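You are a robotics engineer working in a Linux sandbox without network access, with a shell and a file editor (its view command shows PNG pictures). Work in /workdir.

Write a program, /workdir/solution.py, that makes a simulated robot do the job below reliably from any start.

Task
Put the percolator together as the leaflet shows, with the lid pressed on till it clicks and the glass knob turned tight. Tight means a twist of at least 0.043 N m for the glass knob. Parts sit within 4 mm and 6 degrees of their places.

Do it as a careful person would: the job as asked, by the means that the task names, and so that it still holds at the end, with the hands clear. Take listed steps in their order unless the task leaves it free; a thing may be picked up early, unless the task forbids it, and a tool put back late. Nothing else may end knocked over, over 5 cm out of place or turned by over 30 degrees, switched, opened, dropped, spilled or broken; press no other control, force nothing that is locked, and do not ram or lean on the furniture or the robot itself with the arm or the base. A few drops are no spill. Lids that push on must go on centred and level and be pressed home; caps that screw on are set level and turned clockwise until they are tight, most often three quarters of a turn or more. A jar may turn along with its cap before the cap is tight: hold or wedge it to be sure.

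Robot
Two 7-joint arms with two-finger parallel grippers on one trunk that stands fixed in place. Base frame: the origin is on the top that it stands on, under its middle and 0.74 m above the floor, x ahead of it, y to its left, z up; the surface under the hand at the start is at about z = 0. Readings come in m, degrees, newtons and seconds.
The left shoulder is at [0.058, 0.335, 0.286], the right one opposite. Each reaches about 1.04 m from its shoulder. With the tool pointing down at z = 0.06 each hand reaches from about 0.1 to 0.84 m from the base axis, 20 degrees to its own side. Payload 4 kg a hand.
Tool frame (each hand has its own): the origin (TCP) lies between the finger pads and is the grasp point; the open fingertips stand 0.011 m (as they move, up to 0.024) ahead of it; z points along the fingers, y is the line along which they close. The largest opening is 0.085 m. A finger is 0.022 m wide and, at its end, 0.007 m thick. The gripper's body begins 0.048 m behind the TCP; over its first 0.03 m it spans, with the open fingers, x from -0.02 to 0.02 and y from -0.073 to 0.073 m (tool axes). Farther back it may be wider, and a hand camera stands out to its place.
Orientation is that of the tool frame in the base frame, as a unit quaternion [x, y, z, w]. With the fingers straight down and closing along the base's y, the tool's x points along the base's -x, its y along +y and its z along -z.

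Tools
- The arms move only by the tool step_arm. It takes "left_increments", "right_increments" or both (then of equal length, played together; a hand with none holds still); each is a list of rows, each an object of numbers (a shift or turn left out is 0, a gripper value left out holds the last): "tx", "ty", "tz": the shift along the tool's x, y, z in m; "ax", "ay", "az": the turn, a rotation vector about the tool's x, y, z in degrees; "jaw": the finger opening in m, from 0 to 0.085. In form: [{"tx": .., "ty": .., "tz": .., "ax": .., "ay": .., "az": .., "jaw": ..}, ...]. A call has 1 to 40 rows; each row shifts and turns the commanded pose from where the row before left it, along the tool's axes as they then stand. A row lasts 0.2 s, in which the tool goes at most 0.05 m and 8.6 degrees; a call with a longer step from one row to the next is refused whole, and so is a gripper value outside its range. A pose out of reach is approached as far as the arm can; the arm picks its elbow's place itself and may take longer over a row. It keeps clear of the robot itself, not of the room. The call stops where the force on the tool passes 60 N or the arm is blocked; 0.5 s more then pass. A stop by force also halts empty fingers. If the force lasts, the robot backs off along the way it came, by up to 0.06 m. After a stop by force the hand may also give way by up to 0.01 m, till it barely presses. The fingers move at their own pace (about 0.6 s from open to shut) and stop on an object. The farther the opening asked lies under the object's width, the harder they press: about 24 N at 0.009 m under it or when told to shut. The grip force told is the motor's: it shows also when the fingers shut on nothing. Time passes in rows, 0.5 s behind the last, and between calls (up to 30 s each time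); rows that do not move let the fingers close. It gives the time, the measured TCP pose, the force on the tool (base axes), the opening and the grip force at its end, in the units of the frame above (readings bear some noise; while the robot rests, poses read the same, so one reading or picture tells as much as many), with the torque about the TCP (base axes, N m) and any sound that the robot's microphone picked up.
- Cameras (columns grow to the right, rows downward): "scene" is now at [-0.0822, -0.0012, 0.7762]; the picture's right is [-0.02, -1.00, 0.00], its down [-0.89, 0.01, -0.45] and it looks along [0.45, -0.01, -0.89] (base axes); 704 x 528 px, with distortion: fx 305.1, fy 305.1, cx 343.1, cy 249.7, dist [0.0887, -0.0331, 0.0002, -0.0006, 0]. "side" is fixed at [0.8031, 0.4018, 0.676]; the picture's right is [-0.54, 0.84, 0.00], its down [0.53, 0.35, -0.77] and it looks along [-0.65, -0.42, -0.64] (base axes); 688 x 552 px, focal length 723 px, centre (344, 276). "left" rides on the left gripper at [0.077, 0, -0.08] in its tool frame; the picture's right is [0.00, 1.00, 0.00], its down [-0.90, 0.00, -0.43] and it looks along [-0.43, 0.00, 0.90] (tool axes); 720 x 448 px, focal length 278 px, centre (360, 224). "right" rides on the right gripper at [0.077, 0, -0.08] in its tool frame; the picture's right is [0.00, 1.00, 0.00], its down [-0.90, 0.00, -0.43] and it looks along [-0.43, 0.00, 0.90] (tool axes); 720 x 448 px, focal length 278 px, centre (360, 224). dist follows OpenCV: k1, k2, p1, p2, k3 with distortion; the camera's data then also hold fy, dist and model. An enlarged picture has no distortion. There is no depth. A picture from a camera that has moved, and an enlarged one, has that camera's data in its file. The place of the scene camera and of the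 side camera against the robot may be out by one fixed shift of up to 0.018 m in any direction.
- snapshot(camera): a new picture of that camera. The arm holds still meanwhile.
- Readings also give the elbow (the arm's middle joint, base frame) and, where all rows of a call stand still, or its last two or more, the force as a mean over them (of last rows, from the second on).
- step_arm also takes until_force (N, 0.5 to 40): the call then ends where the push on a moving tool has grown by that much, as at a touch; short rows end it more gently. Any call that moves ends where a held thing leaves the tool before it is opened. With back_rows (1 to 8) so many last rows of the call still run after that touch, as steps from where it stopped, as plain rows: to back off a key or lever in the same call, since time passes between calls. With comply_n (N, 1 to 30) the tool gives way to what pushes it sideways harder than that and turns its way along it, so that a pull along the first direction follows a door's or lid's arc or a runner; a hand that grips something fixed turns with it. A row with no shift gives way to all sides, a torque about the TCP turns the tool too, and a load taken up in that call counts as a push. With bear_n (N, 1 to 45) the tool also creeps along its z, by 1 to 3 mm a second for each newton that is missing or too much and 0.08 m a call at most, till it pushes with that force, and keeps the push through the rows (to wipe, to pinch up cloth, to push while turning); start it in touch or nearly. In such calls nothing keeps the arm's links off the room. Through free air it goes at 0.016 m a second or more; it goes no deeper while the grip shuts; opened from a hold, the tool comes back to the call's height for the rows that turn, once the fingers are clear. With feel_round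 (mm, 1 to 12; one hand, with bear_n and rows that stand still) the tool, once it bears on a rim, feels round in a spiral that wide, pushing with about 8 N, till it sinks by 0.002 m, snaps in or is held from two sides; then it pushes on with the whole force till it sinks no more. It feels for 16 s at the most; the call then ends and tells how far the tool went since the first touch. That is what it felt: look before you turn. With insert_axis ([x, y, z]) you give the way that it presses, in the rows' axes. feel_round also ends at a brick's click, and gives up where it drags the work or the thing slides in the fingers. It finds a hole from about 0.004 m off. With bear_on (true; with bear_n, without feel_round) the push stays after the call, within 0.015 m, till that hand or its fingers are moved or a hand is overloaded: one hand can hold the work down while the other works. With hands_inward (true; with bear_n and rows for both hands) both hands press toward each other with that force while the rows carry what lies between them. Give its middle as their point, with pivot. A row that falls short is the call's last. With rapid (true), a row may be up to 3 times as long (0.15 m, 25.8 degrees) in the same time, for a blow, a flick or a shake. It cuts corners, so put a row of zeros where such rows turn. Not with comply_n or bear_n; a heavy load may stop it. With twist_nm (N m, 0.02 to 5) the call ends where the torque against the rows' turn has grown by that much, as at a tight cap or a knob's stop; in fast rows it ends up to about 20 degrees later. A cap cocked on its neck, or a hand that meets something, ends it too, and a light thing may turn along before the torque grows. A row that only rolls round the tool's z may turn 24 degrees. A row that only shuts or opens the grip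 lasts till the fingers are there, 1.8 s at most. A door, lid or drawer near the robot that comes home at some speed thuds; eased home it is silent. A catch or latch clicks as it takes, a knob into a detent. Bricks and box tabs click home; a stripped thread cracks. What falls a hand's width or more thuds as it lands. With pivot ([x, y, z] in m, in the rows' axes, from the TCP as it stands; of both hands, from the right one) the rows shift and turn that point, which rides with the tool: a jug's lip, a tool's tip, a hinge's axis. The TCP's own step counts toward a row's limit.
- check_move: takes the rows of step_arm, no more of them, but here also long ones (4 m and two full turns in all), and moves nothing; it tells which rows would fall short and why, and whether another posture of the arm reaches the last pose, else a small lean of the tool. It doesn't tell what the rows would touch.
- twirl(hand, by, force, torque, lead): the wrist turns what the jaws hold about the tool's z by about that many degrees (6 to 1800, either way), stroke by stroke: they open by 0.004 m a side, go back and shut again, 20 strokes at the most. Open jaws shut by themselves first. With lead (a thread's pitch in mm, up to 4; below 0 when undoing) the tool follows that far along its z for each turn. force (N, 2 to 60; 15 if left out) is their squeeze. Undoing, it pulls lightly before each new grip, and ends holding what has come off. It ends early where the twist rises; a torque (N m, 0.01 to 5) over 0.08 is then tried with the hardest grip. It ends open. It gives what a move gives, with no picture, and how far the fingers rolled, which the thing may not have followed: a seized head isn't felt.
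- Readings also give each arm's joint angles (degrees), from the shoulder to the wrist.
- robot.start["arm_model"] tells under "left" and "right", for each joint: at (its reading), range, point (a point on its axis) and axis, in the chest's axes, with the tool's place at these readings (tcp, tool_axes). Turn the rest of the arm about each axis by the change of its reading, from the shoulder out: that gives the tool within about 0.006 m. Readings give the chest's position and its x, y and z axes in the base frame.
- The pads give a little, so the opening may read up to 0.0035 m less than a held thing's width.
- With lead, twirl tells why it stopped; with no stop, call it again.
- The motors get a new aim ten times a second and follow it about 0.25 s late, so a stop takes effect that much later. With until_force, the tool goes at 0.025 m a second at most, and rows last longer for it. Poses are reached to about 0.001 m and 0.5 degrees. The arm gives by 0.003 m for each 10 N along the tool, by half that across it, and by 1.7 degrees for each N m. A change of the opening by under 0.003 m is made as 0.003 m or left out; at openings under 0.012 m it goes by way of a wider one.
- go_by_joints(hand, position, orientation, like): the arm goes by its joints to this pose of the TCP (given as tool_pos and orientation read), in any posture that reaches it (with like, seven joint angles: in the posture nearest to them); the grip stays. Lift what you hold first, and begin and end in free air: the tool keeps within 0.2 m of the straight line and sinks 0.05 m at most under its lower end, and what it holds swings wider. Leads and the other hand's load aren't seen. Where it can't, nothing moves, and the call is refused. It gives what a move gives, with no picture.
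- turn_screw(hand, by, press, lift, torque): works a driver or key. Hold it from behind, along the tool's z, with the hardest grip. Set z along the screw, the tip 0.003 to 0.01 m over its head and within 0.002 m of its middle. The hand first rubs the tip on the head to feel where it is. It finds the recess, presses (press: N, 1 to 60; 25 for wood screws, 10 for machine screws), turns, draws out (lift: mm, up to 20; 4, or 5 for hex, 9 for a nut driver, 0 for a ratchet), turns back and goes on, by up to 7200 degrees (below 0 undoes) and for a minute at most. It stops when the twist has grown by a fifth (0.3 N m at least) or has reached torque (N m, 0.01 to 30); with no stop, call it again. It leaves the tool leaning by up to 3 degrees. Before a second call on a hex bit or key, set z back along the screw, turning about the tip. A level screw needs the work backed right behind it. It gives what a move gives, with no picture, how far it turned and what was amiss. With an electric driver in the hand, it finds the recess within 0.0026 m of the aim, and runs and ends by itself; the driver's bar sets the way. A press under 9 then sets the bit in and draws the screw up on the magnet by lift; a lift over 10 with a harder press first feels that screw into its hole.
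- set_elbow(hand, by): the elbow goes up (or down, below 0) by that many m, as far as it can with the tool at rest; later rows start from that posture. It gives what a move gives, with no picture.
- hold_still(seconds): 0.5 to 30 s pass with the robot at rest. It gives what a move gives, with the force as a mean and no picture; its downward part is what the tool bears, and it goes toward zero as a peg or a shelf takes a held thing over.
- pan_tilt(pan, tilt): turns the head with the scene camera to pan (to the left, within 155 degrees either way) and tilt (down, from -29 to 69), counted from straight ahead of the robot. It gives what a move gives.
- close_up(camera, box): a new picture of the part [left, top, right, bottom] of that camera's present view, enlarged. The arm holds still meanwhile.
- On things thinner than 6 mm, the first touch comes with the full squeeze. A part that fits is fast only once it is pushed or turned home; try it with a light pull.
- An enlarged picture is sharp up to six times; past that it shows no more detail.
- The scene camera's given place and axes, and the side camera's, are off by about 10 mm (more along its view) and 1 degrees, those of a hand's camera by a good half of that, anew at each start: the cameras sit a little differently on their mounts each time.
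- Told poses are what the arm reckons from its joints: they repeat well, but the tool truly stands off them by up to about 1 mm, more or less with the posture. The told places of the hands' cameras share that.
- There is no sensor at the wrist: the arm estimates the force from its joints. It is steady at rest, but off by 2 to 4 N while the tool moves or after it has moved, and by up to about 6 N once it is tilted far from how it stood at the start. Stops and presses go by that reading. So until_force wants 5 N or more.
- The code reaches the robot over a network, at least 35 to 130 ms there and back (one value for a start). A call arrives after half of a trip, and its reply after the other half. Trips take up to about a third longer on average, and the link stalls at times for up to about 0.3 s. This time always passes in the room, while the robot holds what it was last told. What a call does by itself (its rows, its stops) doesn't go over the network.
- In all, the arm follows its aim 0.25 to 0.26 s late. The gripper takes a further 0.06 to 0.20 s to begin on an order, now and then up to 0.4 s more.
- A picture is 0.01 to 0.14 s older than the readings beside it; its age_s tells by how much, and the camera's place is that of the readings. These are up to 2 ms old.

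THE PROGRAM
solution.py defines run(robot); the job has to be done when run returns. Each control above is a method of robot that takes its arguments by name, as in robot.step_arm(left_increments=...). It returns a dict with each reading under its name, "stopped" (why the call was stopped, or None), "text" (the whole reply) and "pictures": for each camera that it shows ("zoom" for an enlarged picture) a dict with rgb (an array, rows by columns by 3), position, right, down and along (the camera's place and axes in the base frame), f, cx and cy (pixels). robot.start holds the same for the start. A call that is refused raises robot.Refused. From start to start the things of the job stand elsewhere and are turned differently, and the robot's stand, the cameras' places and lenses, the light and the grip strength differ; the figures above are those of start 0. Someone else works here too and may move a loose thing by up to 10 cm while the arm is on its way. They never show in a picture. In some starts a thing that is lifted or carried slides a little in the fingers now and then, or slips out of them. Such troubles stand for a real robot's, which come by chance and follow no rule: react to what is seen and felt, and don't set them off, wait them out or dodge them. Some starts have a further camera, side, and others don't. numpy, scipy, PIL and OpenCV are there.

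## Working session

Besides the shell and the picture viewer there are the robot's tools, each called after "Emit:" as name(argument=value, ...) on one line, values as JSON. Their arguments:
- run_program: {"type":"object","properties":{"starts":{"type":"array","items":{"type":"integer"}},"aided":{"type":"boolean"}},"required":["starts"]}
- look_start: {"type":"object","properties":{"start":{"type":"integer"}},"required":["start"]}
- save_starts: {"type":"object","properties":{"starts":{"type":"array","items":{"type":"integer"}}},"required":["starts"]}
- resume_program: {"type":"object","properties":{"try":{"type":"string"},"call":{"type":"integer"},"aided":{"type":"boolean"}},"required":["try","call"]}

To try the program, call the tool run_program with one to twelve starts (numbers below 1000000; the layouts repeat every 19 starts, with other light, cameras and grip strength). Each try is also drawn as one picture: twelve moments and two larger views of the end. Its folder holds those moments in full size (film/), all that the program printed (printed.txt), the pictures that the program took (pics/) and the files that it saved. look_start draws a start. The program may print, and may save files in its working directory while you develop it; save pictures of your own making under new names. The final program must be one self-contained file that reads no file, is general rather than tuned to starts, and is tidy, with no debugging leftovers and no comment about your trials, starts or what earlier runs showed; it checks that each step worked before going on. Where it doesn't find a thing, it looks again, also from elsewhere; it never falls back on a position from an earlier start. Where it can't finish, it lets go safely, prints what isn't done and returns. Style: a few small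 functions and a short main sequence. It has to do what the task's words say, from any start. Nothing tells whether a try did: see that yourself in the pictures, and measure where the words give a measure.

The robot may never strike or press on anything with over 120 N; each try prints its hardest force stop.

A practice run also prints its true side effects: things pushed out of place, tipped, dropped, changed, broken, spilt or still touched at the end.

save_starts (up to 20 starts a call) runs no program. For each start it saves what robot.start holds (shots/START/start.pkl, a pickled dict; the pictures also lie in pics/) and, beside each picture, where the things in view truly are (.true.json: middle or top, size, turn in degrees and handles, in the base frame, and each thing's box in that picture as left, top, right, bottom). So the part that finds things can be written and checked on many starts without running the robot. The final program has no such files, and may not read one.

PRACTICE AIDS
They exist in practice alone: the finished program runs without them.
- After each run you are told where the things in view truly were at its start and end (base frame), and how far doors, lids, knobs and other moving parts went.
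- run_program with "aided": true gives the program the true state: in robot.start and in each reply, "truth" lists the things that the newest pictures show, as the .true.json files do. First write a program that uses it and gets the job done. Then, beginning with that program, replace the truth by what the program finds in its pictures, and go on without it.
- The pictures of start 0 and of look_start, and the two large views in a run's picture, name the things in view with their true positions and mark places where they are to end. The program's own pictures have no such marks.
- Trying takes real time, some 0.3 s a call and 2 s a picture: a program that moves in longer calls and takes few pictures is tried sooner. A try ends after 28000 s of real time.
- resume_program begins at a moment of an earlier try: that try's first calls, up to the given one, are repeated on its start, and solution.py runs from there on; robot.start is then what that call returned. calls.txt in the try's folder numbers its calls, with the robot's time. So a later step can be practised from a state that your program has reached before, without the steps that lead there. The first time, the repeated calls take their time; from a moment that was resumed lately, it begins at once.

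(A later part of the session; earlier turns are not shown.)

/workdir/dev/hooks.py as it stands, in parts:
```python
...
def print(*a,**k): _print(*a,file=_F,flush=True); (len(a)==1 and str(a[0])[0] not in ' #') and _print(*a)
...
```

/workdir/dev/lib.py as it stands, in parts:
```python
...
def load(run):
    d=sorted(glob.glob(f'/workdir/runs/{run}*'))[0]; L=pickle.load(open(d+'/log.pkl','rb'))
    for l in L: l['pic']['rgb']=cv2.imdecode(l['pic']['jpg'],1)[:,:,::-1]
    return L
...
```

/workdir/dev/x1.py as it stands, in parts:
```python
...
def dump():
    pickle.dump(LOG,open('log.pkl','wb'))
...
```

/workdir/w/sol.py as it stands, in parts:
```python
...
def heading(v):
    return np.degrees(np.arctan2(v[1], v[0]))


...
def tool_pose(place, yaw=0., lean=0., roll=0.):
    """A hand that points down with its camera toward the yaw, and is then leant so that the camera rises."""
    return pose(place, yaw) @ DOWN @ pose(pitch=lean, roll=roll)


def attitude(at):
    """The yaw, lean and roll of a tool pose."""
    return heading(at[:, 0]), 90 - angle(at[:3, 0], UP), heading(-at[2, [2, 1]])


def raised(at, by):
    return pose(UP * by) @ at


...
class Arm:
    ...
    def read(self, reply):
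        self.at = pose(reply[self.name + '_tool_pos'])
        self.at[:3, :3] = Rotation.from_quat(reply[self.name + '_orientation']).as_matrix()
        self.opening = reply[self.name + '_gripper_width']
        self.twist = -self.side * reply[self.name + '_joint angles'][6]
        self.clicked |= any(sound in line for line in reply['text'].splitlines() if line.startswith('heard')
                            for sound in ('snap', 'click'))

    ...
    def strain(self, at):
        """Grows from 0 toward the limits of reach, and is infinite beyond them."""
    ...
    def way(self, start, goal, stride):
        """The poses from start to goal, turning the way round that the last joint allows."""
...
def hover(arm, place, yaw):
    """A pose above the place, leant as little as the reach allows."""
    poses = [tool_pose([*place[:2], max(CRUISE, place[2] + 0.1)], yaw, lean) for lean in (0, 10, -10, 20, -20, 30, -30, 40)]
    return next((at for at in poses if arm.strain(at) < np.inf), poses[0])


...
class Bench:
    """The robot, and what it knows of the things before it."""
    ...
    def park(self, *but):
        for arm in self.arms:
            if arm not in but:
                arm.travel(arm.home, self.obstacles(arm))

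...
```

```bash
cd /workdir && ls runs | tail -12; cat runs/019_start10/dev.txt | cut -c1-220 | head -70; ls runs/019_start10 | head -20
```

```text
018_start1
018_start2
018_start3
018_start4
019_start0
019_start1
019_start10
019_start13
019_start2
019_start3
019_start6
019_start7
## prepare () call 0 t 0 pic 0
 survey[7] 
      leaflet m0.97 [626.4, 25.0, 21.2] t1.4
      pot m0.00 [348.6, 37.1, 14.2] t0.0 err[15.1, -4.2, 13.7] tt0
      fittings m0.65 [348.6, 37.1, 14.2] t0.0
 calibrate[13] left [-2.0, 0.4, -5.9] [-0.45, -0.12, 0.24] res 0.56 pot m0.00 [334.0, 40.3, 0.0] t0.0 err[0.5, -1.0, -0.5] tt0
the views of the pot do not agree
## prepare () call 40 t 72 pic 19
 survey[26] 
      leaflet m0.97 [626.4, 25.0, 21.2] t1.4
      fittings m0.64 [348.8, 37.1, 13.7] t0.0
      pot m0.00 [348.8, 37.1, 13.7] t0.0 err[15.3, -4.2, 13.2] tt0
 calibrate[32] left [-1.7, 0.7, -5.5] [-0.35, -0.14, 0.45] res 0.39 pot m0.00 [334.0, 40.2, 0.0] t0.0 err[0.5, -1.1, -0.5] tt0
the views of the pot do not agree
## prepare () call 80 t 136 pic 38
 survey[45] 
      leaflet m0.97 [626.4, 25.0, 21.2] t1.4
      fittings m0.65 [348.7, 37.1, 13.8] t0.0
      pot m0.00 [348.7, 37.1, 13.8] t0.0 err[15.2, -4.2, 13.3] tt0
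 calibrate[51] left [-2.2, 0.4, -5.7] [-0.43, -0.04, 0.13] res 0.43 pot m0.00 [334.1, 40.2, 0.0] t0.0 err[0.6, -1.1, -0.5] tt0
 calibrate[57] right [0.1, 0.0, 5.5] [0.1, -0.34, 0.16] res 1.25 pot m0.00 [333.9, 40.8, 0.0] t0.0 err[0.4, -0.5, -0.5] tt0
 survey[65] 
      leaflet m0.97 [610.3, 28.3, 7.8] t1.4
      fittings m0.62 [333.9, 40.8, 0.0] t0.0
      pot m0.00 [333.9, 40.8, 0.0] t0.0 err[0.4, -0.5, -0.5] tt0
      basket m0.74 [424.2, 207.8, 7.4] t1.6 err[5.5, 0.6, -0.6] tt0
      lid m0.70 [241.0, -347.9, 5.1] t0.9 err[-2.0, 3.9, -1.9] tt8
      filter m0.92 [261.6, 360.0, 3.6] t1.9 err[6.4, 2.8, -4.4] tt0
      spreader m0.85 [298.3, -122.6, 3.3] t1.9 err[2.1, 0.3, -4.7] tt0
      stem m0.76 [398.9, 346.1, 5.1] t2.0 err[6.7, 2.1, -3.0] tt0
      knob m0.66 [172.8, -42.3, 27.2] t180.0 err[1.8, 1.7, -4.4] tt180
 prepare[65] drift [-16.1, 3.3, -13.3]
## put_in ('stem',) call 131 t 209 pic 66
 choose[65] left grasp [-4.0, 2.0, 1.0] goal [334.0, 41.0, 143.0] [-30.0, 0.0, -0.0] pot True
 inspect[67] stem m0.77 [389.6, 341.8, 8.6] t0.3 err[-0.2, -0.9, 0.6] tt0
 choose[67] left grasp [1.0, -0.0, -0.0] goal [334.0, 41.0, 143.0] [-30.0, 0.0, -0.0] pot True
 grip[68] stem m0.77 [389.8, 341.9, 9.1] t0.3 err[0.1, -0.9, 1.1] tt0 w 0.0089 off [-0.4, -0.2, -0.3]
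 check_grip[70] shift [0.3, 0.0, -0.8] turn 0.4 stem m0.79 [293.2, 64.4, 153.6] t0.1 err[0.2, -0.5, 1.6] tt0
 sight[70] [332.1, 39.1, 129.0] rel pot [-0.0, 0.0] m0.97 err[-1.4, -2.2, -0.5] tt0
 lower[70] off [1.4, 1.8, 40.3] foot 42.3 F [-2.7, -0.6, -1.1]
 check_grip[72] shift [0.2, 1.1, -0.4] turn 0.0 stem m0.76 [289.6, 64.0, 153.2] t0.1 err[0.5, -1.0, 1.2] tt1
 sight[72] [332.3, 41.3, 129.0] rel pot [0.0, -0.0] m0.97 err[-1.2, 0.0, -0.5] tt0
 lower[72] off [0.4, 1.4, 24.9] foot 26.9 F [-2.6, -0.7, -0.9]
 check_grip[74] shift [0.1, -0.4, 0.2] turn 0.0 stem m0.78 [289.4, 67.3, 153.7] t0.3 err[-0.3, -0.9, 1.7] tt0
 sight[74] [332.8, 39.8, 129.0] rel pot [0.0, 0.0] m0.97 err[-0.7, -1.6, -0.5] tt0
 lower[74] off [0.7, 1.5, 24.9] foot 26.9 F [-2.5, -0.6, -0.9]
 check_grip[76] shift [0.4, 0.2, -0.0] turn 0.1 stem m0.78 [290.2, 65.6, 153.3] t0.3 err[-0.2, -0.5, 1.3] tt1
 sight[76] [332.9, 40.2, 129.0] rel pot [-0.0, 0.0] m0.97 err[-0.6, -1.1, -0.5] tt0
 lower[76] off [2.4, -0.1, 44.5] foot 46.5 F [-4.1, -0.1, 0.9]
 check_grip[78] shift [-0.4, 0.0, -0.0] turn 0.2 stem m0.79 [289.4, 65.0, 153.4] t0.2 err[0.3, -1.1, 1.4] tt1
 sight[78] [333.1, 39.8, 129.0] rel pot [-0.0, 0.0] m0.97 err[-0.4, -1.5, -0.5] tt0
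 lower[78] off [1.0, 1.3, 24.5] foot 26.5 F [-1.7, 0.7, -1.8]
 check_grip[80] shift [0.2, -0.1, 0.2] turn 0.1 stem m0.79 [290.6, 65.3, 153.0] t0.1 err[-0.2, -0.6, 1.0] tt0
 sight[80] [333.3, 39.6, 129.0] rel pot [0.0, 0.0] m0.97 err[-0.2, -1.7, -0.5] tt0
 lower[80] off [0.6, 2.7, 39.2] foot 41.2 F [-2.1, 1.3, -0.5]
 check_grip[82] shift [-0.0, -0.0, -0.1] turn 0.2 stem m0.80 [290.3, 64.7, 153.7] t0.1 err[0.4, -1.3, 1.7] tt0
 sight[82] [332.6, 39.9, 129.0] rel pot [0.0, -0.0] m0.97 err[-0.9, -1.4, -0.5] tt0
 lower[82] off [1.5, -0.5, 44.5] foot 46.5 F [-0.7, 0.3, -1.9]
the stem does not go in
   [201] NOTE ['stopped in row 8 (left hand): the force on the tool changed by as much as was asked; the c']
 lower[82] off [0.2, 0.3, 7.0] foot 9.2 F [-0.7, -1.1, 1.9]
## put_in ('stem',) call 203 t 334 pic 83
 choose[82] left grasp [5.0, -0.0, -0.0] goal [333.0, 40.0, 143.0] [-30.0, 0.0, -0.0] pot True
 inspect[84] stem m0.77 [390.4, 341.1, 8.7] t0.4 err[-0.3, -1.5, 0.7] tt0
 choose[84] left grasp [7.0, -0.0, -0.0] goal [333.0, 40.0, 143.0] [-30.0, 0.0, -0.0] pot True
 grip[85] stem m0.73 [390.4, 341.4, 9.0] t0.6 err[-0.2, -1.0, 1.0] tt0 w 0.0089 off [-0.1, 0.2, 0.3]
 check_grip[87] shift [0.3, 0.0, -0.7] turn 0.2 stem m0.79 [290.0, 66.3, 153.4] t0.3 err[0.3, -0.6, 1.4] tt0
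 sight[87] [333.1, 40.0, 129.0] rel pot [-0.0, 0.0] m0.97 err[-0.4, -1.4, -0.5] tt0
 lower[87] off [1.6, 0.7, 25.0] foot 27.0 F [0.4, -1.3, -1.8]
 check_grip[89] shift [0.5, 0.1, -0.2] turn 0.0 stem m0.79 [291.2, 64.6, 153.2] t0.2 err[-0.0, -1.3, 2.2] tt1
calls.txt
dev.txt
film
film.png
log.pkl
pics
printed.txt
solution.py
states.pkl
```

```bash
cd /workdir && cat runs/019_start0/dev.txt | cut -c1-220 | tail -70; tail -40 runs/019_start1/dev.txt | cut -c1-200
```

```text
      basket m0.76 [252.1, 163.1, 4.0] t1.3 err[0.7, 1.9, -4.0] tt0
      lid m0.68 [376.5, -326.0, 2.7] t3.5 err[2.3, 0.9, -5.4] tt10
      filter m0.88 [212.6, 332.0, 3.1] t1.1 err[-0.2, 3.0, -4.9] tt0
      spreader m0.76 [209.3, -248.8, 9.1] t0.6 err[0.3, 0.2, 1.1] tt0
      stem m0.79 [357.7, 309.4, 8.4] t1.0 err[-2.1, 1.1, 0.4] tt0
      knob m0.42 [181.7, -335.9, 2.4] t0.0 err[3.7, -2.9, -6.0] tt0
      spring m0.49 [341.6, 159.3, 5.6] t0.0 err[-1.4, 1.3, -2.5] tt0
 prepare[27] drift [-2.4, 3.7, 21.7]
## put_in ('stem',) call 51 t 78 pic 28
 choose[27] left grasp [-1.0, -1.0, 0.0] goal [286.0, 14.0, 143.0] [-60.0, 0.0, -0.0] pot True
 inspect[29] stem m0.77 [360.1, 308.1, 8.4] t0.3 err[-0.5, 0.1, 0.4] tt0
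 choose[29] left grasp [-0.0, -0.0, -0.0] goal [286.0, 14.0, 143.0] [-60.0, 0.0, -0.0] pot True
 grip[30] stem m0.77 [360.5, 307.9, 9.9] t0.3 err[-0.1, -0.1, 1.9] tt0 w 0.0088 off [-0.2, 0.4, -0.3]
 check_grip[32] shift [0.5, -1.1, 4.9] turn 0.4 stem m0.67 [264.5, 56.9, 147.8] t0.4 err[0.1, -0.4, 2.7] tt1
 sight[32] [287.0, 13.9, 129.0] rel pot [0.0, -0.0] m0.97 err[-0.4, 0.4, -0.5] tt0
   [69] NOTE ['stopped in row 27 (left hand): the force on the tool changed by as much as was asked; the ']
 lower[32] off [1.2, -0.7, 4.3] foot 6.4 F [-1.7, -0.3, 0.7]
 in_place[35] ok rel [0.3, 1.6, 1.9] ev [0.64, 0.63] stem m0.65 [287.2, 15.3, 5.9] t0.2 err[0.3, 0.1, 1.9] tt0
## put_in ('spring',) call 77 t 137 pic 36
 choose[35] left grasp [-30.0, -0.0, -0.0] goal [287.0, 13.0, 107.0] [-60.0, 0.0, -0.0] pot True
 inspect[37] spring m0.60 [343.3, 158.0, 11.8] t0.0 err[0.3, -0.0, 3.6] tt0
 choose[37] left grasp [15.0, -0.0, 0.0] goal [287.0, 13.0, 107.0] [-60.0, 0.0, -0.0] pot True
 grip[38] spring m0.60 [342.8, 158.4, 9.7] t0.0 err[-0.2, 0.4, 1.6] tt0 w 0.0148 off [0.7, 0.3, -0.2]
 check_grip[40] shift [0.6, -0.2, -0.8] turn 5.0 spring m0.57 [262.7, 57.2, 171.3] t5.0 err[0.1, -0.5, 2.1] tt0
 sight[41] [287.5, 14.9, 146.0] rel pot [0.5, 1.3] m0.68 err[-0.4, 0.1, -0.5] tt0
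 lower[41] off [0.1, 1.1, -0.8] foot 73.2 F [-2.0, 0.0, 1.7]
 in_place[44] ok rel [0.0, 1.5, 0.4] ev [0.64, 0.67] spring m0.60 [287.2, 15.0, 48.4] t0.8 err[0.3, 0.0, 0.3] tt0
## put_in ('basket',) call 105 t 177 pic 45
 choose[44] left grasp [-27.0, -0.0, 0.0] goal [287.0, 13.0, 115.0] [-60.0, 0.0, -0.0] pot True
 inspect[46] basket m0.78 [251.6, 161.7, 7.9] t0.1 err[-0.5, 0.7, -0.1] tt0
 choose[46] left grasp [-30.0, 0.0, 0.0] goal [287.0, 13.0, 115.0] [-60.0, 0.0, -0.0] pot True
 grip[47] basket m0.63 [251.6, 162.0, 6.7] t0.5 err[-0.6, 0.9, -1.3] tt0 w 0.0133 off [0.7, -0.3, 0.1]
 check_grip[49] shift [0.8, -0.7, -2.2] turn 0.2 basket m0.86 [257.8, 65.3, 172.9] t0.2 err[-0.2, 0.3, 0.9] tt0
 sight[50] [288.0, 14.6, 146.0] rel pot [0.8, 0.9] m0.73 err[-0.2, 0.2, -0.5] tt0
 lower[50] off [0.3, 0.1, 2.7] foot 66.7 F [-2.2, -1.5, 5.3]
 in_place[53] ok rel [0.9, -0.2, 1.0] ev [0.83, 0.87] basket m0.84 [287.4, 13.4, 67.0] t0.1 err[-0.5, 0.4, 1.0] tt0
## put_in ('filter',) call 131 t 210 pic 54
 choose[53] right grasp [-28.0, -0.0, 0.0] goal [287.0, 14.0, 126.0] [90.0, 0.0, -0.0] pot True
 inspect[55] filter m0.89 [212.9, 330.6, 7.5] t0.4 err[-0.1, 1.6, -0.5] tt0
 choose[55] right grasp [111.0, 0.0, -0.0] goal [287.0, 14.0, 126.0] [90.0, 0.0, -0.0] pot True
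the right arm fell short
## put_in ('filter',) call 141 t 234 pic 56
 choose[55] right grasp [-54.0, 0.0, 0.0] goal [287.0, 14.0, 126.0] [90.0, 0.0, -0.0] pot True
 inspect[57] filter m0.87 [212.9, 330.2, 7.0] t0.2 err[-0.2, 1.2, -1.0] tt0
 choose[57] right grasp [-52.0, 0.0, 0.0] goal [287.0, 14.0, 126.0] [90.0, 0.0, -0.0] pot True
 grip[58] filter m0.84 [213.0, 329.6, 8.5] t0.2 err[0.0, 0.6, 0.5] tt0 w 0.0221 off [-0.4, 0.4, 0.2]
the right arm fell short
   [162] NOTE ['heard: thud', 'stopped in row 3 (right hand): the held thing left the tool; the commanded pose is now the']
the filter left the fingers
## put_in ('filter',) call 164 t 262 pic 59
 in_place[61] NO rel [0.6, 3.8, -0.2] ev [0.02, 0.11] filter m0.16 [286.8, 18.8, 69.8] t0.7 err[69.9, -254.3, 61.8] tt180
 survey[68] 
      leaflet m0.97 [558.5, 14.4, -2.6] t1.0
      pot m0.00 [286.2, 14.9, 0.0] t0.0 err[-1.2, 1.5, -0.5] tt0
      fittings m0.70 [286.2, 14.9, 0.0] t0.0
      lid m0.64 [373.2, -324.7, 4.5] t2.1 err[-1.3, 2.3, -3.5] tt10
      filter m0.72 [211.8, 270.6, 28.4] t155.6 err[-4.3, 0.8, 5.1] tt180
      spreader m0.78 [209.1, -248.5, 9.7] t0.7 err[0.1, 0.4, 1.7] tt0
      knob m0.49 [172.5, -324.3, 29.1] t122.0 err[2.6, -1.7, -3.1] tt0
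 choose[68] NONE
 inspect[70] filter m0.68 [218.1, 272.1, 23.1] t153.6 err[-2.1, 0.7, -0.0] tt180
 choose[70] NONE
no hand can take the filter as it lies
## put_in ('filter',) call 185 t 312 pic 71
 choose[70] NONE
 inspect[72] filter m0.68 [218.1, 272.1, 23.4] t153.4 err[-2.1, 0.7, 0.2] tt180
 choose[72] NONE
no hand can take the filter as it lies
Not done: put in the filter, put in the spreader, put in the lid, press the lid home, put in the knob, turn the knob tight
calls 189 t 328.0
 check_grip[63] shift [0.0, 0.7, 0.6] turn 0.6 filter m0.83 [303.8, -69.9, 170.3] t0.6 err[0.7, 0.1, 0.3] tt1
 sight[63] [304.7, -14.7, 146.0] rel pot [1.2, 1.4] m0.76 err[-0.3, 0.2, -0.5] tt0
 lower[63] off [1.0, 0.5, -0.4] foot 95.6 F [0.5, -0.5, 0.6]
 in_place[66] ok rel [0.4, 1.5, 1.2] ev [0.72, 0.8] filter m0.74 [304.1, -14.9, 71.2] t0.4 err[0.0, 0.1, 1.2] tt0
## put_in ('spreader',) call 175 t 282 pic 67
 choose[66] left grasp [-69.0, 1.0, -1.0] goal [304.0, -16.0, 144.0] [-60.0, 0.0, -0.0] pot True
 inspect[68] spreader m0.89 [202.2, -213.8, 7.9] t0.1 err[0.2, 1.2, -0.1] tt0
 choose[68] left grasp [-80.0, 0.0, 0.0] goal [304.0, -16.0, 144.0] [-60.0, 0.0, -0.0] pot True
 grip[69] spreader m0.79 [202.2, -214.0, 8.8] t0.5 err[0.2, 1.0, 0.8] tt0 w 0.0176 off [0.1, 0.4, -0.2]
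 check_grip[71] shift [-0.0, -0.4, 0.0] turn 0.4 spreader m0.81 [273.9, 36.8, 172.0] t0.1 err[-0.1, 1.8, 1.0] tt0
 sight[72] [304.5, -13.9, 146.0] rel pot [1.1, 1.2] m0.70 err[-0.4, 1.3, -0.5] tt0
 lower[72] off [0.8, -0.2, 2.6] foot 116.6 F [0.6, -1.6, 3.5]
 in_place[75] ok rel [2.5, 1.0, 0.9] ev [0.85, 0.87] spreader m0.87 [305.5, -14.2, 116.9] t0.1 err[0.5, 0.8, 0.9] tt0
## put_in ('lid',) call 205 t 326 pic 76
 choose[75] right grasp [4.0, -1.0, -1.0] goal [303.0, -15.0, 165.0] [60.0, 0.0, -0.0] pot True
 inspect[77] lid m0.89 [391.3, -346.4, 7.2] t7.0 err[-1.0, -0.4, 1.1] tt8
 choose[77] right grasp [0.0, -7.0, -0.0] goal [303.0, -15.0, 165.0] [60.0, 0.0, -0.0] pot True
 grip[78] lid m0.93 [391.1, -346.5, 6.6] t8.2 err[-0.9, -0.5, 0.5] tt8 w 0.0301 off [-0.4, 0.1, 0.0]
 check_grip[80] shift [0.4, 0.3, -0.4] turn 0.4 lid m0.80 [267.3, -76.5, 176.7] t0.3 err[0.3, -0.5, 0.6] tt1
 sight[80] [303.6, -16.4, 146.0] rel pot [0.0, 0.0] m0.95 err[-0.2, 0.0, -0.5] tt0
   [225] NOTE ['stopped in row 7 (right hand): the force on the tool changed by as much as was asked; the ']
 lower[80] off [0.6, -0.6, 2.6] foot 122.6 F [-0.6, -0.9, 1.7]
   [226] NOTE ['heard: snap']
 in_place[83] ok rel [0.3, 0.1, 1.3] ev [0.86, 0.85] lid m0.86 [303.7, -16.6, 123.3] t0.3 err[-0.3, -0.5, 1.3] tt0
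## press_lid () call 233 t 365 pic 84
 in_place[86] ok rel [0.6, 0.2, 1.2] ev [0.86, 0.85] lid m0.87 [303.8, -16.7, 123.2] t0.3 err[-0.1, -0.6, 1.2] tt0
 grip[86] lid m0.00 [303.9, -16.6, 122.0] t0.0 err[-0.1, -0.6, 0.0] tt0 w 0.0304 off [0.2, 0.4, 0.4]
## put_in ('knob',) call 248 t 389 pic 87
 choose[86] NONE
the knob is not where it was seen
## put_in ('knob',) call 253 t 395 pic 89
the knob is nowhere to be seen
## put_in ('knob',) call 279 t 438 pic 104
the knob is nowhere to be seen
## put_in ('knob',) call 304 t 481 pic 119
the knob is nowhere to be seen
## put_in ('knob',) call 329 t 525 pic 134
the knob is nowhere to be seen
Not done: put in the knob, turn the knob tight
calls 355 t 575.9
```

```bash
cd /workdir && sed -n 140,160p runs/019_start10/calls.txt | cut -c1-260; ls runs/019_start10/film; cat runs/019_start10/printed.txt | tail -20; ls runs/019_start10/pics | head
```

```text
140 241.8 s step_arm
141 243.0 s step_arm
142 244.3 s step_arm
143 246.5 s step_arm
144 246.6 s close_up
145 247.4 s close_up
146 248.5 s step_arm
147 249.2 s step_arm
148 250.1 s step_arm
149 254.7 s step_arm
150 256.0 s step_arm
151 257.0 s step_arm
152 257.0 s close_up
153 257.8 s close_up
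154 258.9 s step_arm
155 259.8 s step_arm
156 260.6 s step_arm
157 266.1 s step_arm
158 268.2 s step_arm
159 269.3 s step_arm
160 269.4 s close_up
00_0s.png
01_23s.png
02_63s.png
03_88s.png
04_117s.png
05_173s.png
06_234s.png
07_331s.png
08_411s.png
09_511s.png
10_703s.png
11_757s.png
the views of the pot do not agree
the views of the pot do not agree
the stem does not go in
the stem does not go in
the stem does not go in
the stem does not go in
the stem does not go in
Not done: put in the stem, put in the spring, put in the basket, put in the filter, put in the spreader, put in the lid, press the lid home, put in the knob, turn the knob tight
000_left.json
000_left.png
000_right.json
000_right.png
000_scene.json
000_scene.png
000_side.json
000_side.png
002_scene.json
002_scene.png
```

View /workdir/runs/019_start10/film.png

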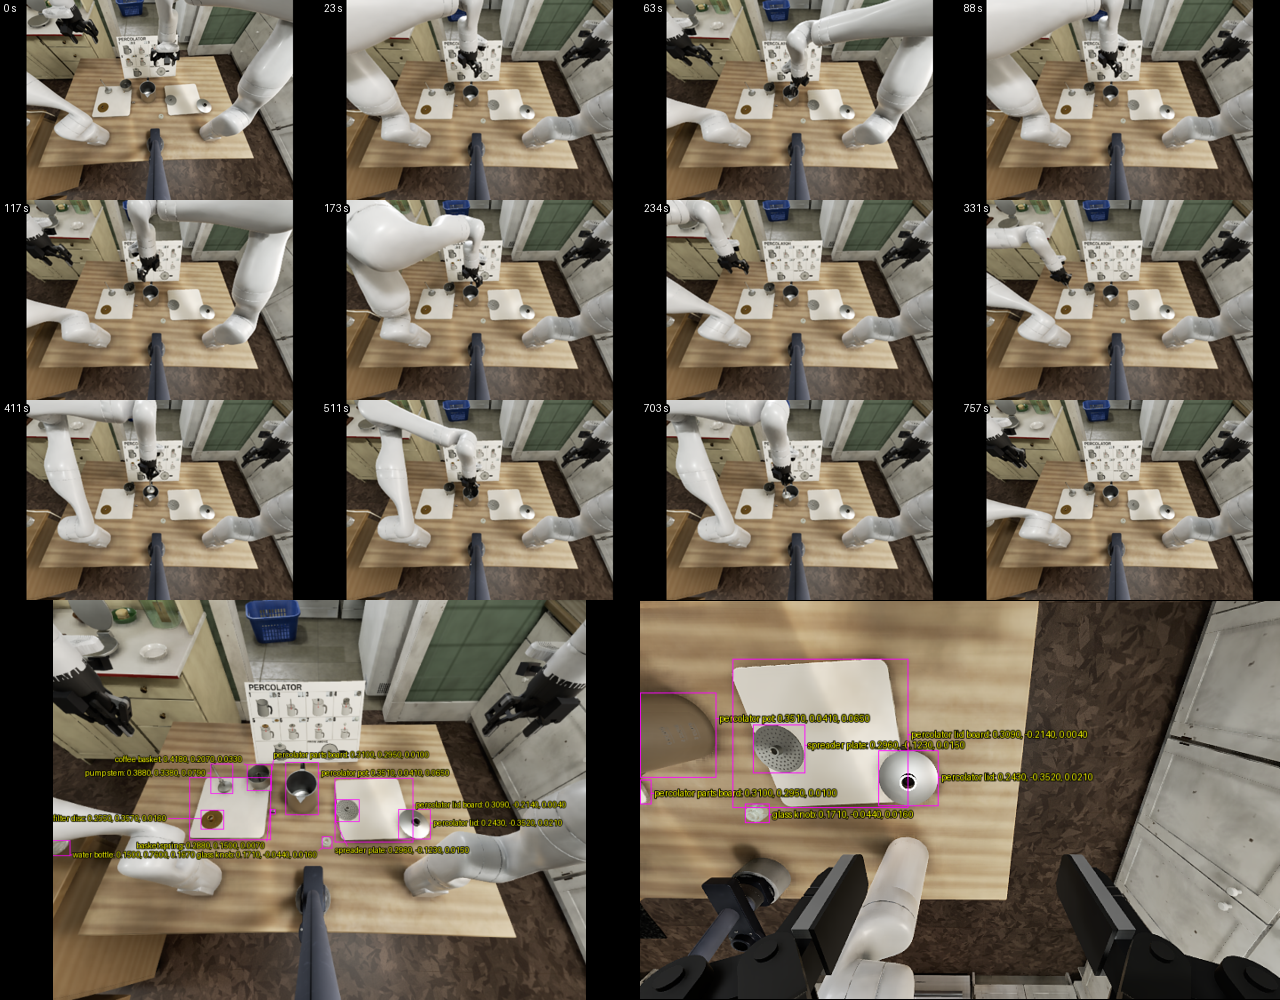

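```bash
cd /workdir && cat > solution.py <<'E'
def run(robot):
    print(robot.start['text'])
    r=robot.step_arm(left_increments=[{'tz':0.005}]*26,until_force=8)
    print(r['text']); print(r['stopped'])
    r=robot.step_arm(left_increments=[{'tz':0.005}]*3,until_force=8)
    print(r['text']); print(r['stopped'])
    robot.snapshot(camera='left')
E
```

```text
(no output)
```

Emit:
resume_program(try="019_start10", call=148, aided=true)

```text
start 10: the program ran to its end; ended at 256 s after 3 calls; force stops 0; side effects: pc stem is still touched; picture: runs/020_start10/film.png
truly, at the start (base frame, m): percolator pot middle [0.351, 0.041, 0.065], turned -1.0 degrees; pump stem middle [0.39, 0.343, 0.079], turned -77.0 degrees; basket spring middle [0.288, 0.15, 0.007], turned -177.0 degrees; coffee basket middle [0.418, 0.207, 0.033], turned -149.0 degrees; filter disc middle [0.255, 0.357, 0.016], turned -90.0 degrees; spreader plate middle [0.296, -0.123, 0.015], turned -148.0 degrees; percolator lid middle [0.243, -0.352, 0.021], turned -161.0 degrees; glass knob middle [0.171, -0.044, 0.016], turned 82.0 degrees; percolator leaflet middle [0.609, 0.03, 0.133], turned -88.0 degrees; percolator lid board middle [0.309, -0.214, 0.004], turned -87.0 degrees; percolator parts board middle [0.31, 0.295, 0.01], turned -90.0 degrees
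truly, at the end (base frame, m): percolator pot middle [0.351, 0.041, 0.065], turned -1.0 degrees; pump stem middle [0.335, 0.04, 0.104], turned -108.0 degrees; basket spring middle [0.288, 0.15, 0.007], turned -177.0 degrees; coffee basket middle [0.418, 0.207, 0.033], turned -149.0 degrees; filter disc middle [0.255, 0.357, 0.016], turned -90.0 degrees; spreader plate middle [0.296, -0.123, 0.015], turned -148.0 degrees; percolator lid middle [0.243, -0.352, 0.021], turned -161.0 degrees; glass knob middle [0.171, -0.044, 0.016], turned 82.0 degrees; percolator leaflet middle [0.609, 0.03, 0.133], turned -88.0 degrees; percolator parts board middle [0.31, 0.295, 0.01], turned -90.0 degrees; percolator lid board middle [0.309, -0.214, 0.004], turned -87.0 degrees
43.1]
left_elbow: [0.2499, 0.332, 0.661]
right_tool_pos: [0.3288, -0.4493, 0.3688]
right_orientation: [1.0, 0.0, 0.001, -0.003]
right_ft_force: [1.4, -0.6, -1.7]
right_moment: [0.3, 0.18, -0.11]
right_gripper_width: 0.0852
right_finger_force: 0.0
right_joint angles: [-9.2, -3.1, 14.4, 98.1, 0.5, 85.0, 23.5]
right_elbow: [0.0392, -0.3318, 0.706]
left joints allow a turn about the tool's z of: [240.0, -130.0]
chest position: [-0.0001, -0.0001, 0.2858]
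chest axes: [[1.0, 0.0, 0.0], [0.0, 1.0, 0.0], [0.0, 0.0, 1.0]]
head pan, tilt: [-0.1, 58.1]
t: 254.6
left_tool_pos: [0.3333, 0.0387, 0.1835]
left_orientation: [0.967, -0.255, 0.004, 0.004]
left_ft_force: [-2.5, -0.1, -1.0]
left_moment: [0.01, -0.27, 0.04]
left_gripper_width: 0.0089
left_finger_force: 42.1
left_joint angles: [175.1, -49.2, 93.2, 108.3, 51.6, 75.3, -67.7]
left_elbow: [0.3741, 0.345, 0.565]
left hand out of reach, approached as far as the arm can: row 19 (row 19: joint 1 at its end (1 is at the shoulder); short by 0.006 m and 1.0 degrees)
right_tool_pos: [0.3288, -0.4493, 0.3688]
right_orientation: [1.0, 0.0, 0.0, -0.003]
right_ft_force: [1.4, -0.7, -1.7]
right_moment: [0.3, 0.17, -0.11]
right_gripper_width: 0.0852
right_finger_force: 0.1
right_joint angles: [-9.2, -3.0, 14.4, 98.0, 0.5, 85.0, 23.5]
right_elbow: [0.0392, -0.3318, 0.706]
left joints allow a turn about the tool's z of: [240.0, -110.0]
chest position: [-0.0001, -0.0001, 0.2858]
chest axes: [[1.0, 0.0, 0.0], [0.0, 1.0, 0.0], [0.0, 0.0, 1.0]]
head pan, tilt: [-0.1, 58.1]
None
t: 255.8
left_tool_pos: [0.3333, 0.0402, 0.1727]
left_orientation: [0.967, -0.254, 0.004, 0.003]
left_ft_force: [-1.4, -2.6, -0.5]
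left_moment: [0.41, -0.17, 0.13]
left_gripper_width: 0.0089
left_finger_force: 42.0
left_joint angles: [175.4, -49.9, 94.3, 109.4, 52.7, 74.0, -68.5]
left_elbow: [0.378, 0.3429, 0.5619]
left hand out of reach, approached as far as the arm can: row 3 (row 3: joint 1 at its end (1 is at the shoulder); short by 0.004 m and 0.0 degrees)
right_tool_pos: [0.3288, -0.4493, 0.3688]
right_orientation: [1.0, 0.0, 0.001, -0.003]
right_ft_force: [1.4, -0.7, -1.6]
right_moment: [0.3, 0.18, -0.11]
right_gripper_width: 0.0852
right_finger_force: 0.1
right_joint angles: [-9.2, -3.1, 14.4, 98.0, 0.5, 85.0, 23.5]
right_elbow: [0.0392, -0.3318, 0.706]
left joints allow a turn about the tool's z of: [250.0, -110.0]
chest position: [-0.0001, -0.0001, 0.2858]
chest axes: [[1.0, 0.0, 0.0], [0.0, 1.0, 0.0], [0.0, 0.0, 1.0]]
head pan, tilt: [-0.1, 58.1]
None
```

```bash
cd /workdir && python3 - <<'E'
import pickle,numpy as np
for s in (0,10):
  d=pickle.load(open(f'shots/{s}/start.pkl','rb'))
  print(d.keys())
  for h in ('left','right'):
    m=d['arm_model'][h]
    print(h,type(m),m.keys() if hasattr(m,'keys') else '')
    if s==0:
      for k,v in m.items():
        if isinstance(v,list) and isinstance(v[0],dict):
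            for j in v: print('  ',j)
        else: print(k,v)
import glob
for f in sorted(glob.glob('shots/*/start.pkl'),key=lambda s:int(s.split('/')[1]))[:19]:
  d=pickle.load(open(f,'rb')); print(f,d['left_joint angles'],d['right_joint angles'])
E
grep -h "ELBOW\|out of reach" runs/019*/dev.txt | head
```

```text
dict_keys(['stopped', 'text', 't', 'left_tool_pos', 'left_orientation', 'left_ft_force', 'left_moment', 'left_gripper_width', 'left_finger_force', 'left_joint angles', 'left_elbow', 'right_tool_pos', 'right_orientation', 'right_ft_force', 'right_moment', 'right_gripper_width', 'right_finger_force', 'right_joint angles', 'right_elbow', 'chest position', 'chest axes', 'head pan, tilt', 'pictures', 'arm_model'])
left <class 'dict'> dict_keys(['at', 'range', 'point', 'axis', 'slides', 'tcp', 'tool_axes'])
at [-23.65, 24.08, -52.81, 80.32, 19.05, 84.87, 151.6]
range [[-175.0, 175.0], [-126.0, 126.0], [-175.0, 175.0], [2.0, 145.0], [-175.0, 175.0], [-117.0, 117.0], [-175.0, 175.0]]
point [[0.06, 0.33, -0.1283], [0.0578, 0.3349, 0.0], [0.1339, 0.3752, 0.1921], [0.2098, 0.4042, 0.3863], [0.3898, 0.3001, 0.3697], [0.4825, 0.2498, 0.3602], [0.4824, 0.2496, 0.1927]]
axis [[0.0, 0.0, -1.0], [-0.4011, 0.916, 0.0], [0.3738, 0.1636, 0.913], [0.4239, 0.8454, -0.3251], [0.8761, -0.4737, -0.0895], [0.4756, 0.8797, 0.0], [-0.0001, 0.0, -1.0]]
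slides [False, False, False, False, False, False, False]
tcp [0.4824, 0.2496, 0.0507]
tool_axes [[-1.0, 0.0, 0.0001], [0.0, 1.0, 0.0], [-0.0001, 0.0, -1.0]]
right <class 'dict'> dict_keys(['at', 'range', 'point', 'axis', 'slides', 'tcp', 'tool_axes'])
at [1.03, 19.76, -36.42, 85.12, 11.84, 78.92, 142.0]
range [[-175.0, 175.0], [-126.0, 126.0], [-175.0, 175.0], [2.0, 145.0], [-175.0, 175.0], [-117.0, 117.0], [-175.0, 175.0]]
point [[0.06, -0.33, -0.1283], [0.0601, -0.3354, 0.0], [0.1313, -0.3405, 0.198], [0.1988, -0.3341, 0.3973], [0.3562, -0.2029, 0.3587], [0.4379, -0.1386, 0.3385], [0.438, -0.1384, 0.171]]
axis [[0.0, 0.0, 1.0], [-0.018, 0.9998, 0.0], [-0.3381, -0.0061, -0.9411], [-0.5731, 0.7946, 0.2007], [-0.7726, -0.6055, 0.1911], [-0.6169, 0.787, -0.0006], [-0.0012, -0.0001, 1.0]]
slides [False, False, False, False, False, False, False]
tcp [0.4382, -0.1384, 0.029]
tool_axes [[-1.0, -0.0015, -0.0012], [-0.0015, 1.0, 0.0001], [0.0012, 0.0001, -1.0]]
dict_keys(['stopped', 'text', 't', 'left_tool_pos', 'left_orientation', 'left_ft_force', 'left_moment', 'left_gripper_width', 'left_finger_force', 'left_joint angles', 'left_elbow', 'right_tool_pos', 'right_orientation', 'right_ft_force', 'right_moment', 'right_gripper_width', 'right_finger_force', 'right_joint angles', 'right_elbow', 'chest position', 'chest axes', 'head pan, tilt', 'pictures', 'arm_model'])
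left <class 'dict'> dict_keys(['at', 'range', 'point', 'axis', 'slides', 'tcp', 'tool_axes'])
right <class 'dict'> dict_keys(['at', 'range', 'point', 'axis', 'slides', 'tcp', 'tool_axes'])
shots/0/start.pkl [-23.6, 24.1, -52.8, 80.3, 19.0, 84.9, 151.6] [1.0, 19.8, -36.4, 85.1, 11.8, 78.9, 142.0]
shots/1/start.pkl [-20.5, 21.4, -42.8, 86.7, 14.7, 77.8, 156.5] [19.1, 9.6, -21.2, 84.6, 3.5, 86.4, 139.7]
shots/2/start.pkl [-0.5, 25.2, 39.1, 74.8, -15.6, 85.3, -141.9] [50.3, 21.5, 4.2, 72.4, -1.6, 86.0, 133.8]
shots/3/start.pkl [-43.6, 27.2, -91.0, 89.7, 27.2, 90.7, 132.8] [41.5, 14.6, -0.1, 79.7, -0.1, 85.7, 138.4]
shots/4/start.pkl [-4.4, 12.1, -31.6, 88.8, 6.5, 80.8, 152.3] [-8.6, 19.2, -44.8, 90.1, 13.8, 76.4, 142.2]
shots/5/start.pkl [32.8, 24.8, 62.4, 83.0, -21.8, 85.3, -150.8] [27.5, 12.1, -14.4, 83.5, 2.9, 84.8, 137.9]
shots/6/start.pkl [-4.9, 12.3, -30.5, 94.7, 6.5, 74.6, 153.2] [-15.2, 15.3, -48.1, 85.9, 11.5, 83.9, 146.8]
shots/7/start.pkl [-39.8, 34.8, -68.0, 77.6, 32.0, 88.1, 154.7] [24.3, 11.4, -17.1, 87.6, 3.4, 81.5, 138.5]
shots/8/start.pkl [-5.5, 15.6, -37.4, 88.0, 9.5, 79.7, 147.4] [-32.0, 20.7, -73.7, 83.4, 19.9, 90.5, 139.5]
shots/9/start.pkl [-33.3, 26.9, -53.9, 83.6, 21.8, 80.5, 158.8] [7.4, 21.7, -31.6, 83.5, 11.4, 78.0, 140.4]
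shots/10/start.pkl [127.2, -40.5, 73.4, 82.7, 40.4, 106.2, 134.7] [31.6, 15.4, -12.3, 89.4, 3.5, 75.5, 135.7]
shots/11/start.pkl [18.3, 10.1, -22.9, 84.2, 4.0, 86.5, 138.9] [-37.4, 20.7, -78.7, 83.7, 20.3, 91.9, 140.1]
shots/12/start.pkl [24.3, -4.9, -0.7, 95.7, -0.1, 89.3, 155.0] [-3.0, 18.5, -40.5, 81.0, 11.9, 84.8, 142.8]
shots/13/start.pkl [-43.8, 33.6, -100.5, 89.3, 33.2, 96.4, 125.6] [12.5, 6.4, -24.4, 86.6, 2.7, 87.7, 143.1]
shots/14/start.pkl [10.7, 5.6, -25.4, 85.3, 2.5, 89.5, 143.9] [-14.3, 18.5, -52.0, 84.3, 14.4, 84.2, 142.3]
shots/15/start.pkl [-40.8, 24.8, -68.4, 87.1, 23.1, 83.8, 151.8] [7.9, 21.7, -31.6, 81.7, 11.4, 79.8, 140.3]
shots/16/start.pkl [0.7, 18.2, -33.6, 88.4, 10.3, 76.5, 144.6] [-17.3, 15.8, -50.4, 88.3, 12.3, 81.5, 146.2]
shots/17/start.pkl [20.7, 22.3, 37.8, 85.5, -14.0, 76.9, -161.7] [23.1, 11.0, -18.3, 85.1, 3.5, 84.3, 138.6]
shots/18/start.pkl [12.0, 11.0, 40.6, 82.4, -7.1, 89.3, -151.8] [41.7, 32.6, -1.1, 51.9, 0.8, 95.5, 137.5]
```

```bash
cd /workdir && cat > dev/x2.py <<'E'

import pickle
def rows_of(poses):
    steps=[inv(a)@b for a,b in pairwise(poses)]
    return [dict(zip(('tx','ty','tz','ax','ay','az'),np.r_[s[:3,3],Rotation.from_matrix(s[:3,:3]).as_rotvec(degrees=True)].tolist())) for s in steps]
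def run(robot):
    F=open('dev.txt','w')
    def p(*a): print(*a,file=F,flush=True)
    b=Bench(robot); L,R=b.arms
    b.park()
    for a in b.arms:
        r=robot.go_by_joints(hand=a.name,position=a.home[:3,3].tolist(),orientation=Rotation.from_matrix(a.home[:3,:3]).as_quat().tolist(),like=[-23,-3,0,98,0,85,23])
        p(r['t'],r[a.name+'_joint angles'],r[a.name+'_tool_pos'],r['stopped']); a.read(r)
    p(r['text'])
    out=[]
    def test(a,at):
        h=hover(a,at[:3,3],heading(at[:,0]))
        w=a.way(a.at,h,0.1); w=[w[i] for i in np.linspace(0,len(w)-1,8).round().astype(int)]
        poses=w+[raised(at,0.045),at]
        try: r=robot.check_move(**{a.name+'_increments':rows_of(poses)}); t=r['text']
        except robot.Refused as e: t='REFUSED '+str(e)
        out.append((a.name,at,t)); p(a.name,at[:3,3].round(3),np.round(attitude(at)),round(a.strain(at),1),round(a.strain(h),1),t[:330].replace('\n',' | '))
    for x,y,yaw in product((0.15,0.2,0.26),(0.15,0.25,0.33),(-50,0,60,120,170)):
        test(R,tool_pose((x,y,0.025),yaw))
    for (x,y),yaw,lean in product(((0.17,-0.36),(0.21,-0.33),(0.17,-0.25)),(0,),(-10,-20,-30,-40)):
        test(R,tool_pose((x,y,0.025),heading(np.array([x,y,0])-R.shoulder)+yaw,lean))
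    for (x,y),yaw,lean in product(((0.17,-0.36),(0.21,-0.33),(0.17,-0.25)),(0,),(10,20,30,40)):
        test(R,tool_pose((x,y,0.025),heading(np.array([x,y,0])-R.shoulder)+yaw,lean))
    pickle.dump(out,open('out.pkl','wb'))
E
cat src/*.py dev/x2.py > solution.py
```

```text
(no output)
```

Emit:
run_program(starts=[10])

```text
start 10: the program ran to its end; ended at 22 s after 73 calls; force stops 0; side effects: none; picture: runs/021_start10/film.png
truly, at the start (base frame, m): percolator pot middle [0.351, 0.041, 0.065], turned -1.0 degrees; pump stem middle [0.39, 0.343, 0.079], turned -77.0 degrees; basket spring middle [0.288, 0.15, 0.007], turned -177.0 degrees; coffee basket middle [0.418, 0.207, 0.033], turned -149.0 degrees; filter disc middle [0.255, 0.357, 0.016], turned -90.0 degrees; spreader plate middle [0.296, -0.123, 0.015], turned -148.0 degrees; percolator lid middle [0.243, -0.352, 0.021], turned -161.0 degrees; glass knob middle [0.171, -0.044, 0.016], turned 82.0 degrees; percolator leaflet middle [0.609, 0.03, 0.133], turned -88.0 degrees; percolator lid board middle [0.309, -0.214, 0.004], turned -87.0 degrees; percolator parts board middle [0.31, 0.295, 0.01], turned -90.0 degrees
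truly, at the end (base frame, m): percolator pot middle [0.351, 0.041, 0.065], turned -1.0 degrees; pump stem middle [0.39, 0.343, 0.079], turned -77.0 degrees; basket spring middle [0.288, 0.15, 0.007], turned -177.0 degrees; coffee basket middle [0.418, 0.207, 0.033], turned -149.0 degrees; filter disc middle [0.255, 0.357, 0.016], turned -90.0 degrees; spreader plate middle [0.296, -0.123, 0.015], turned -148.0 degrees; percolator lid middle [0.243, -0.352, 0.021], turned -161.0 degrees; glass knob middle [0.171, -0.044, 0.016], turned 82.0 degrees; percolator parts board middle [0.31, 0.295, 0.01], turned -90.0 degrees; percolator lid board middle [0.309, -0.214, 0.004], turned -87.0 degrees
```

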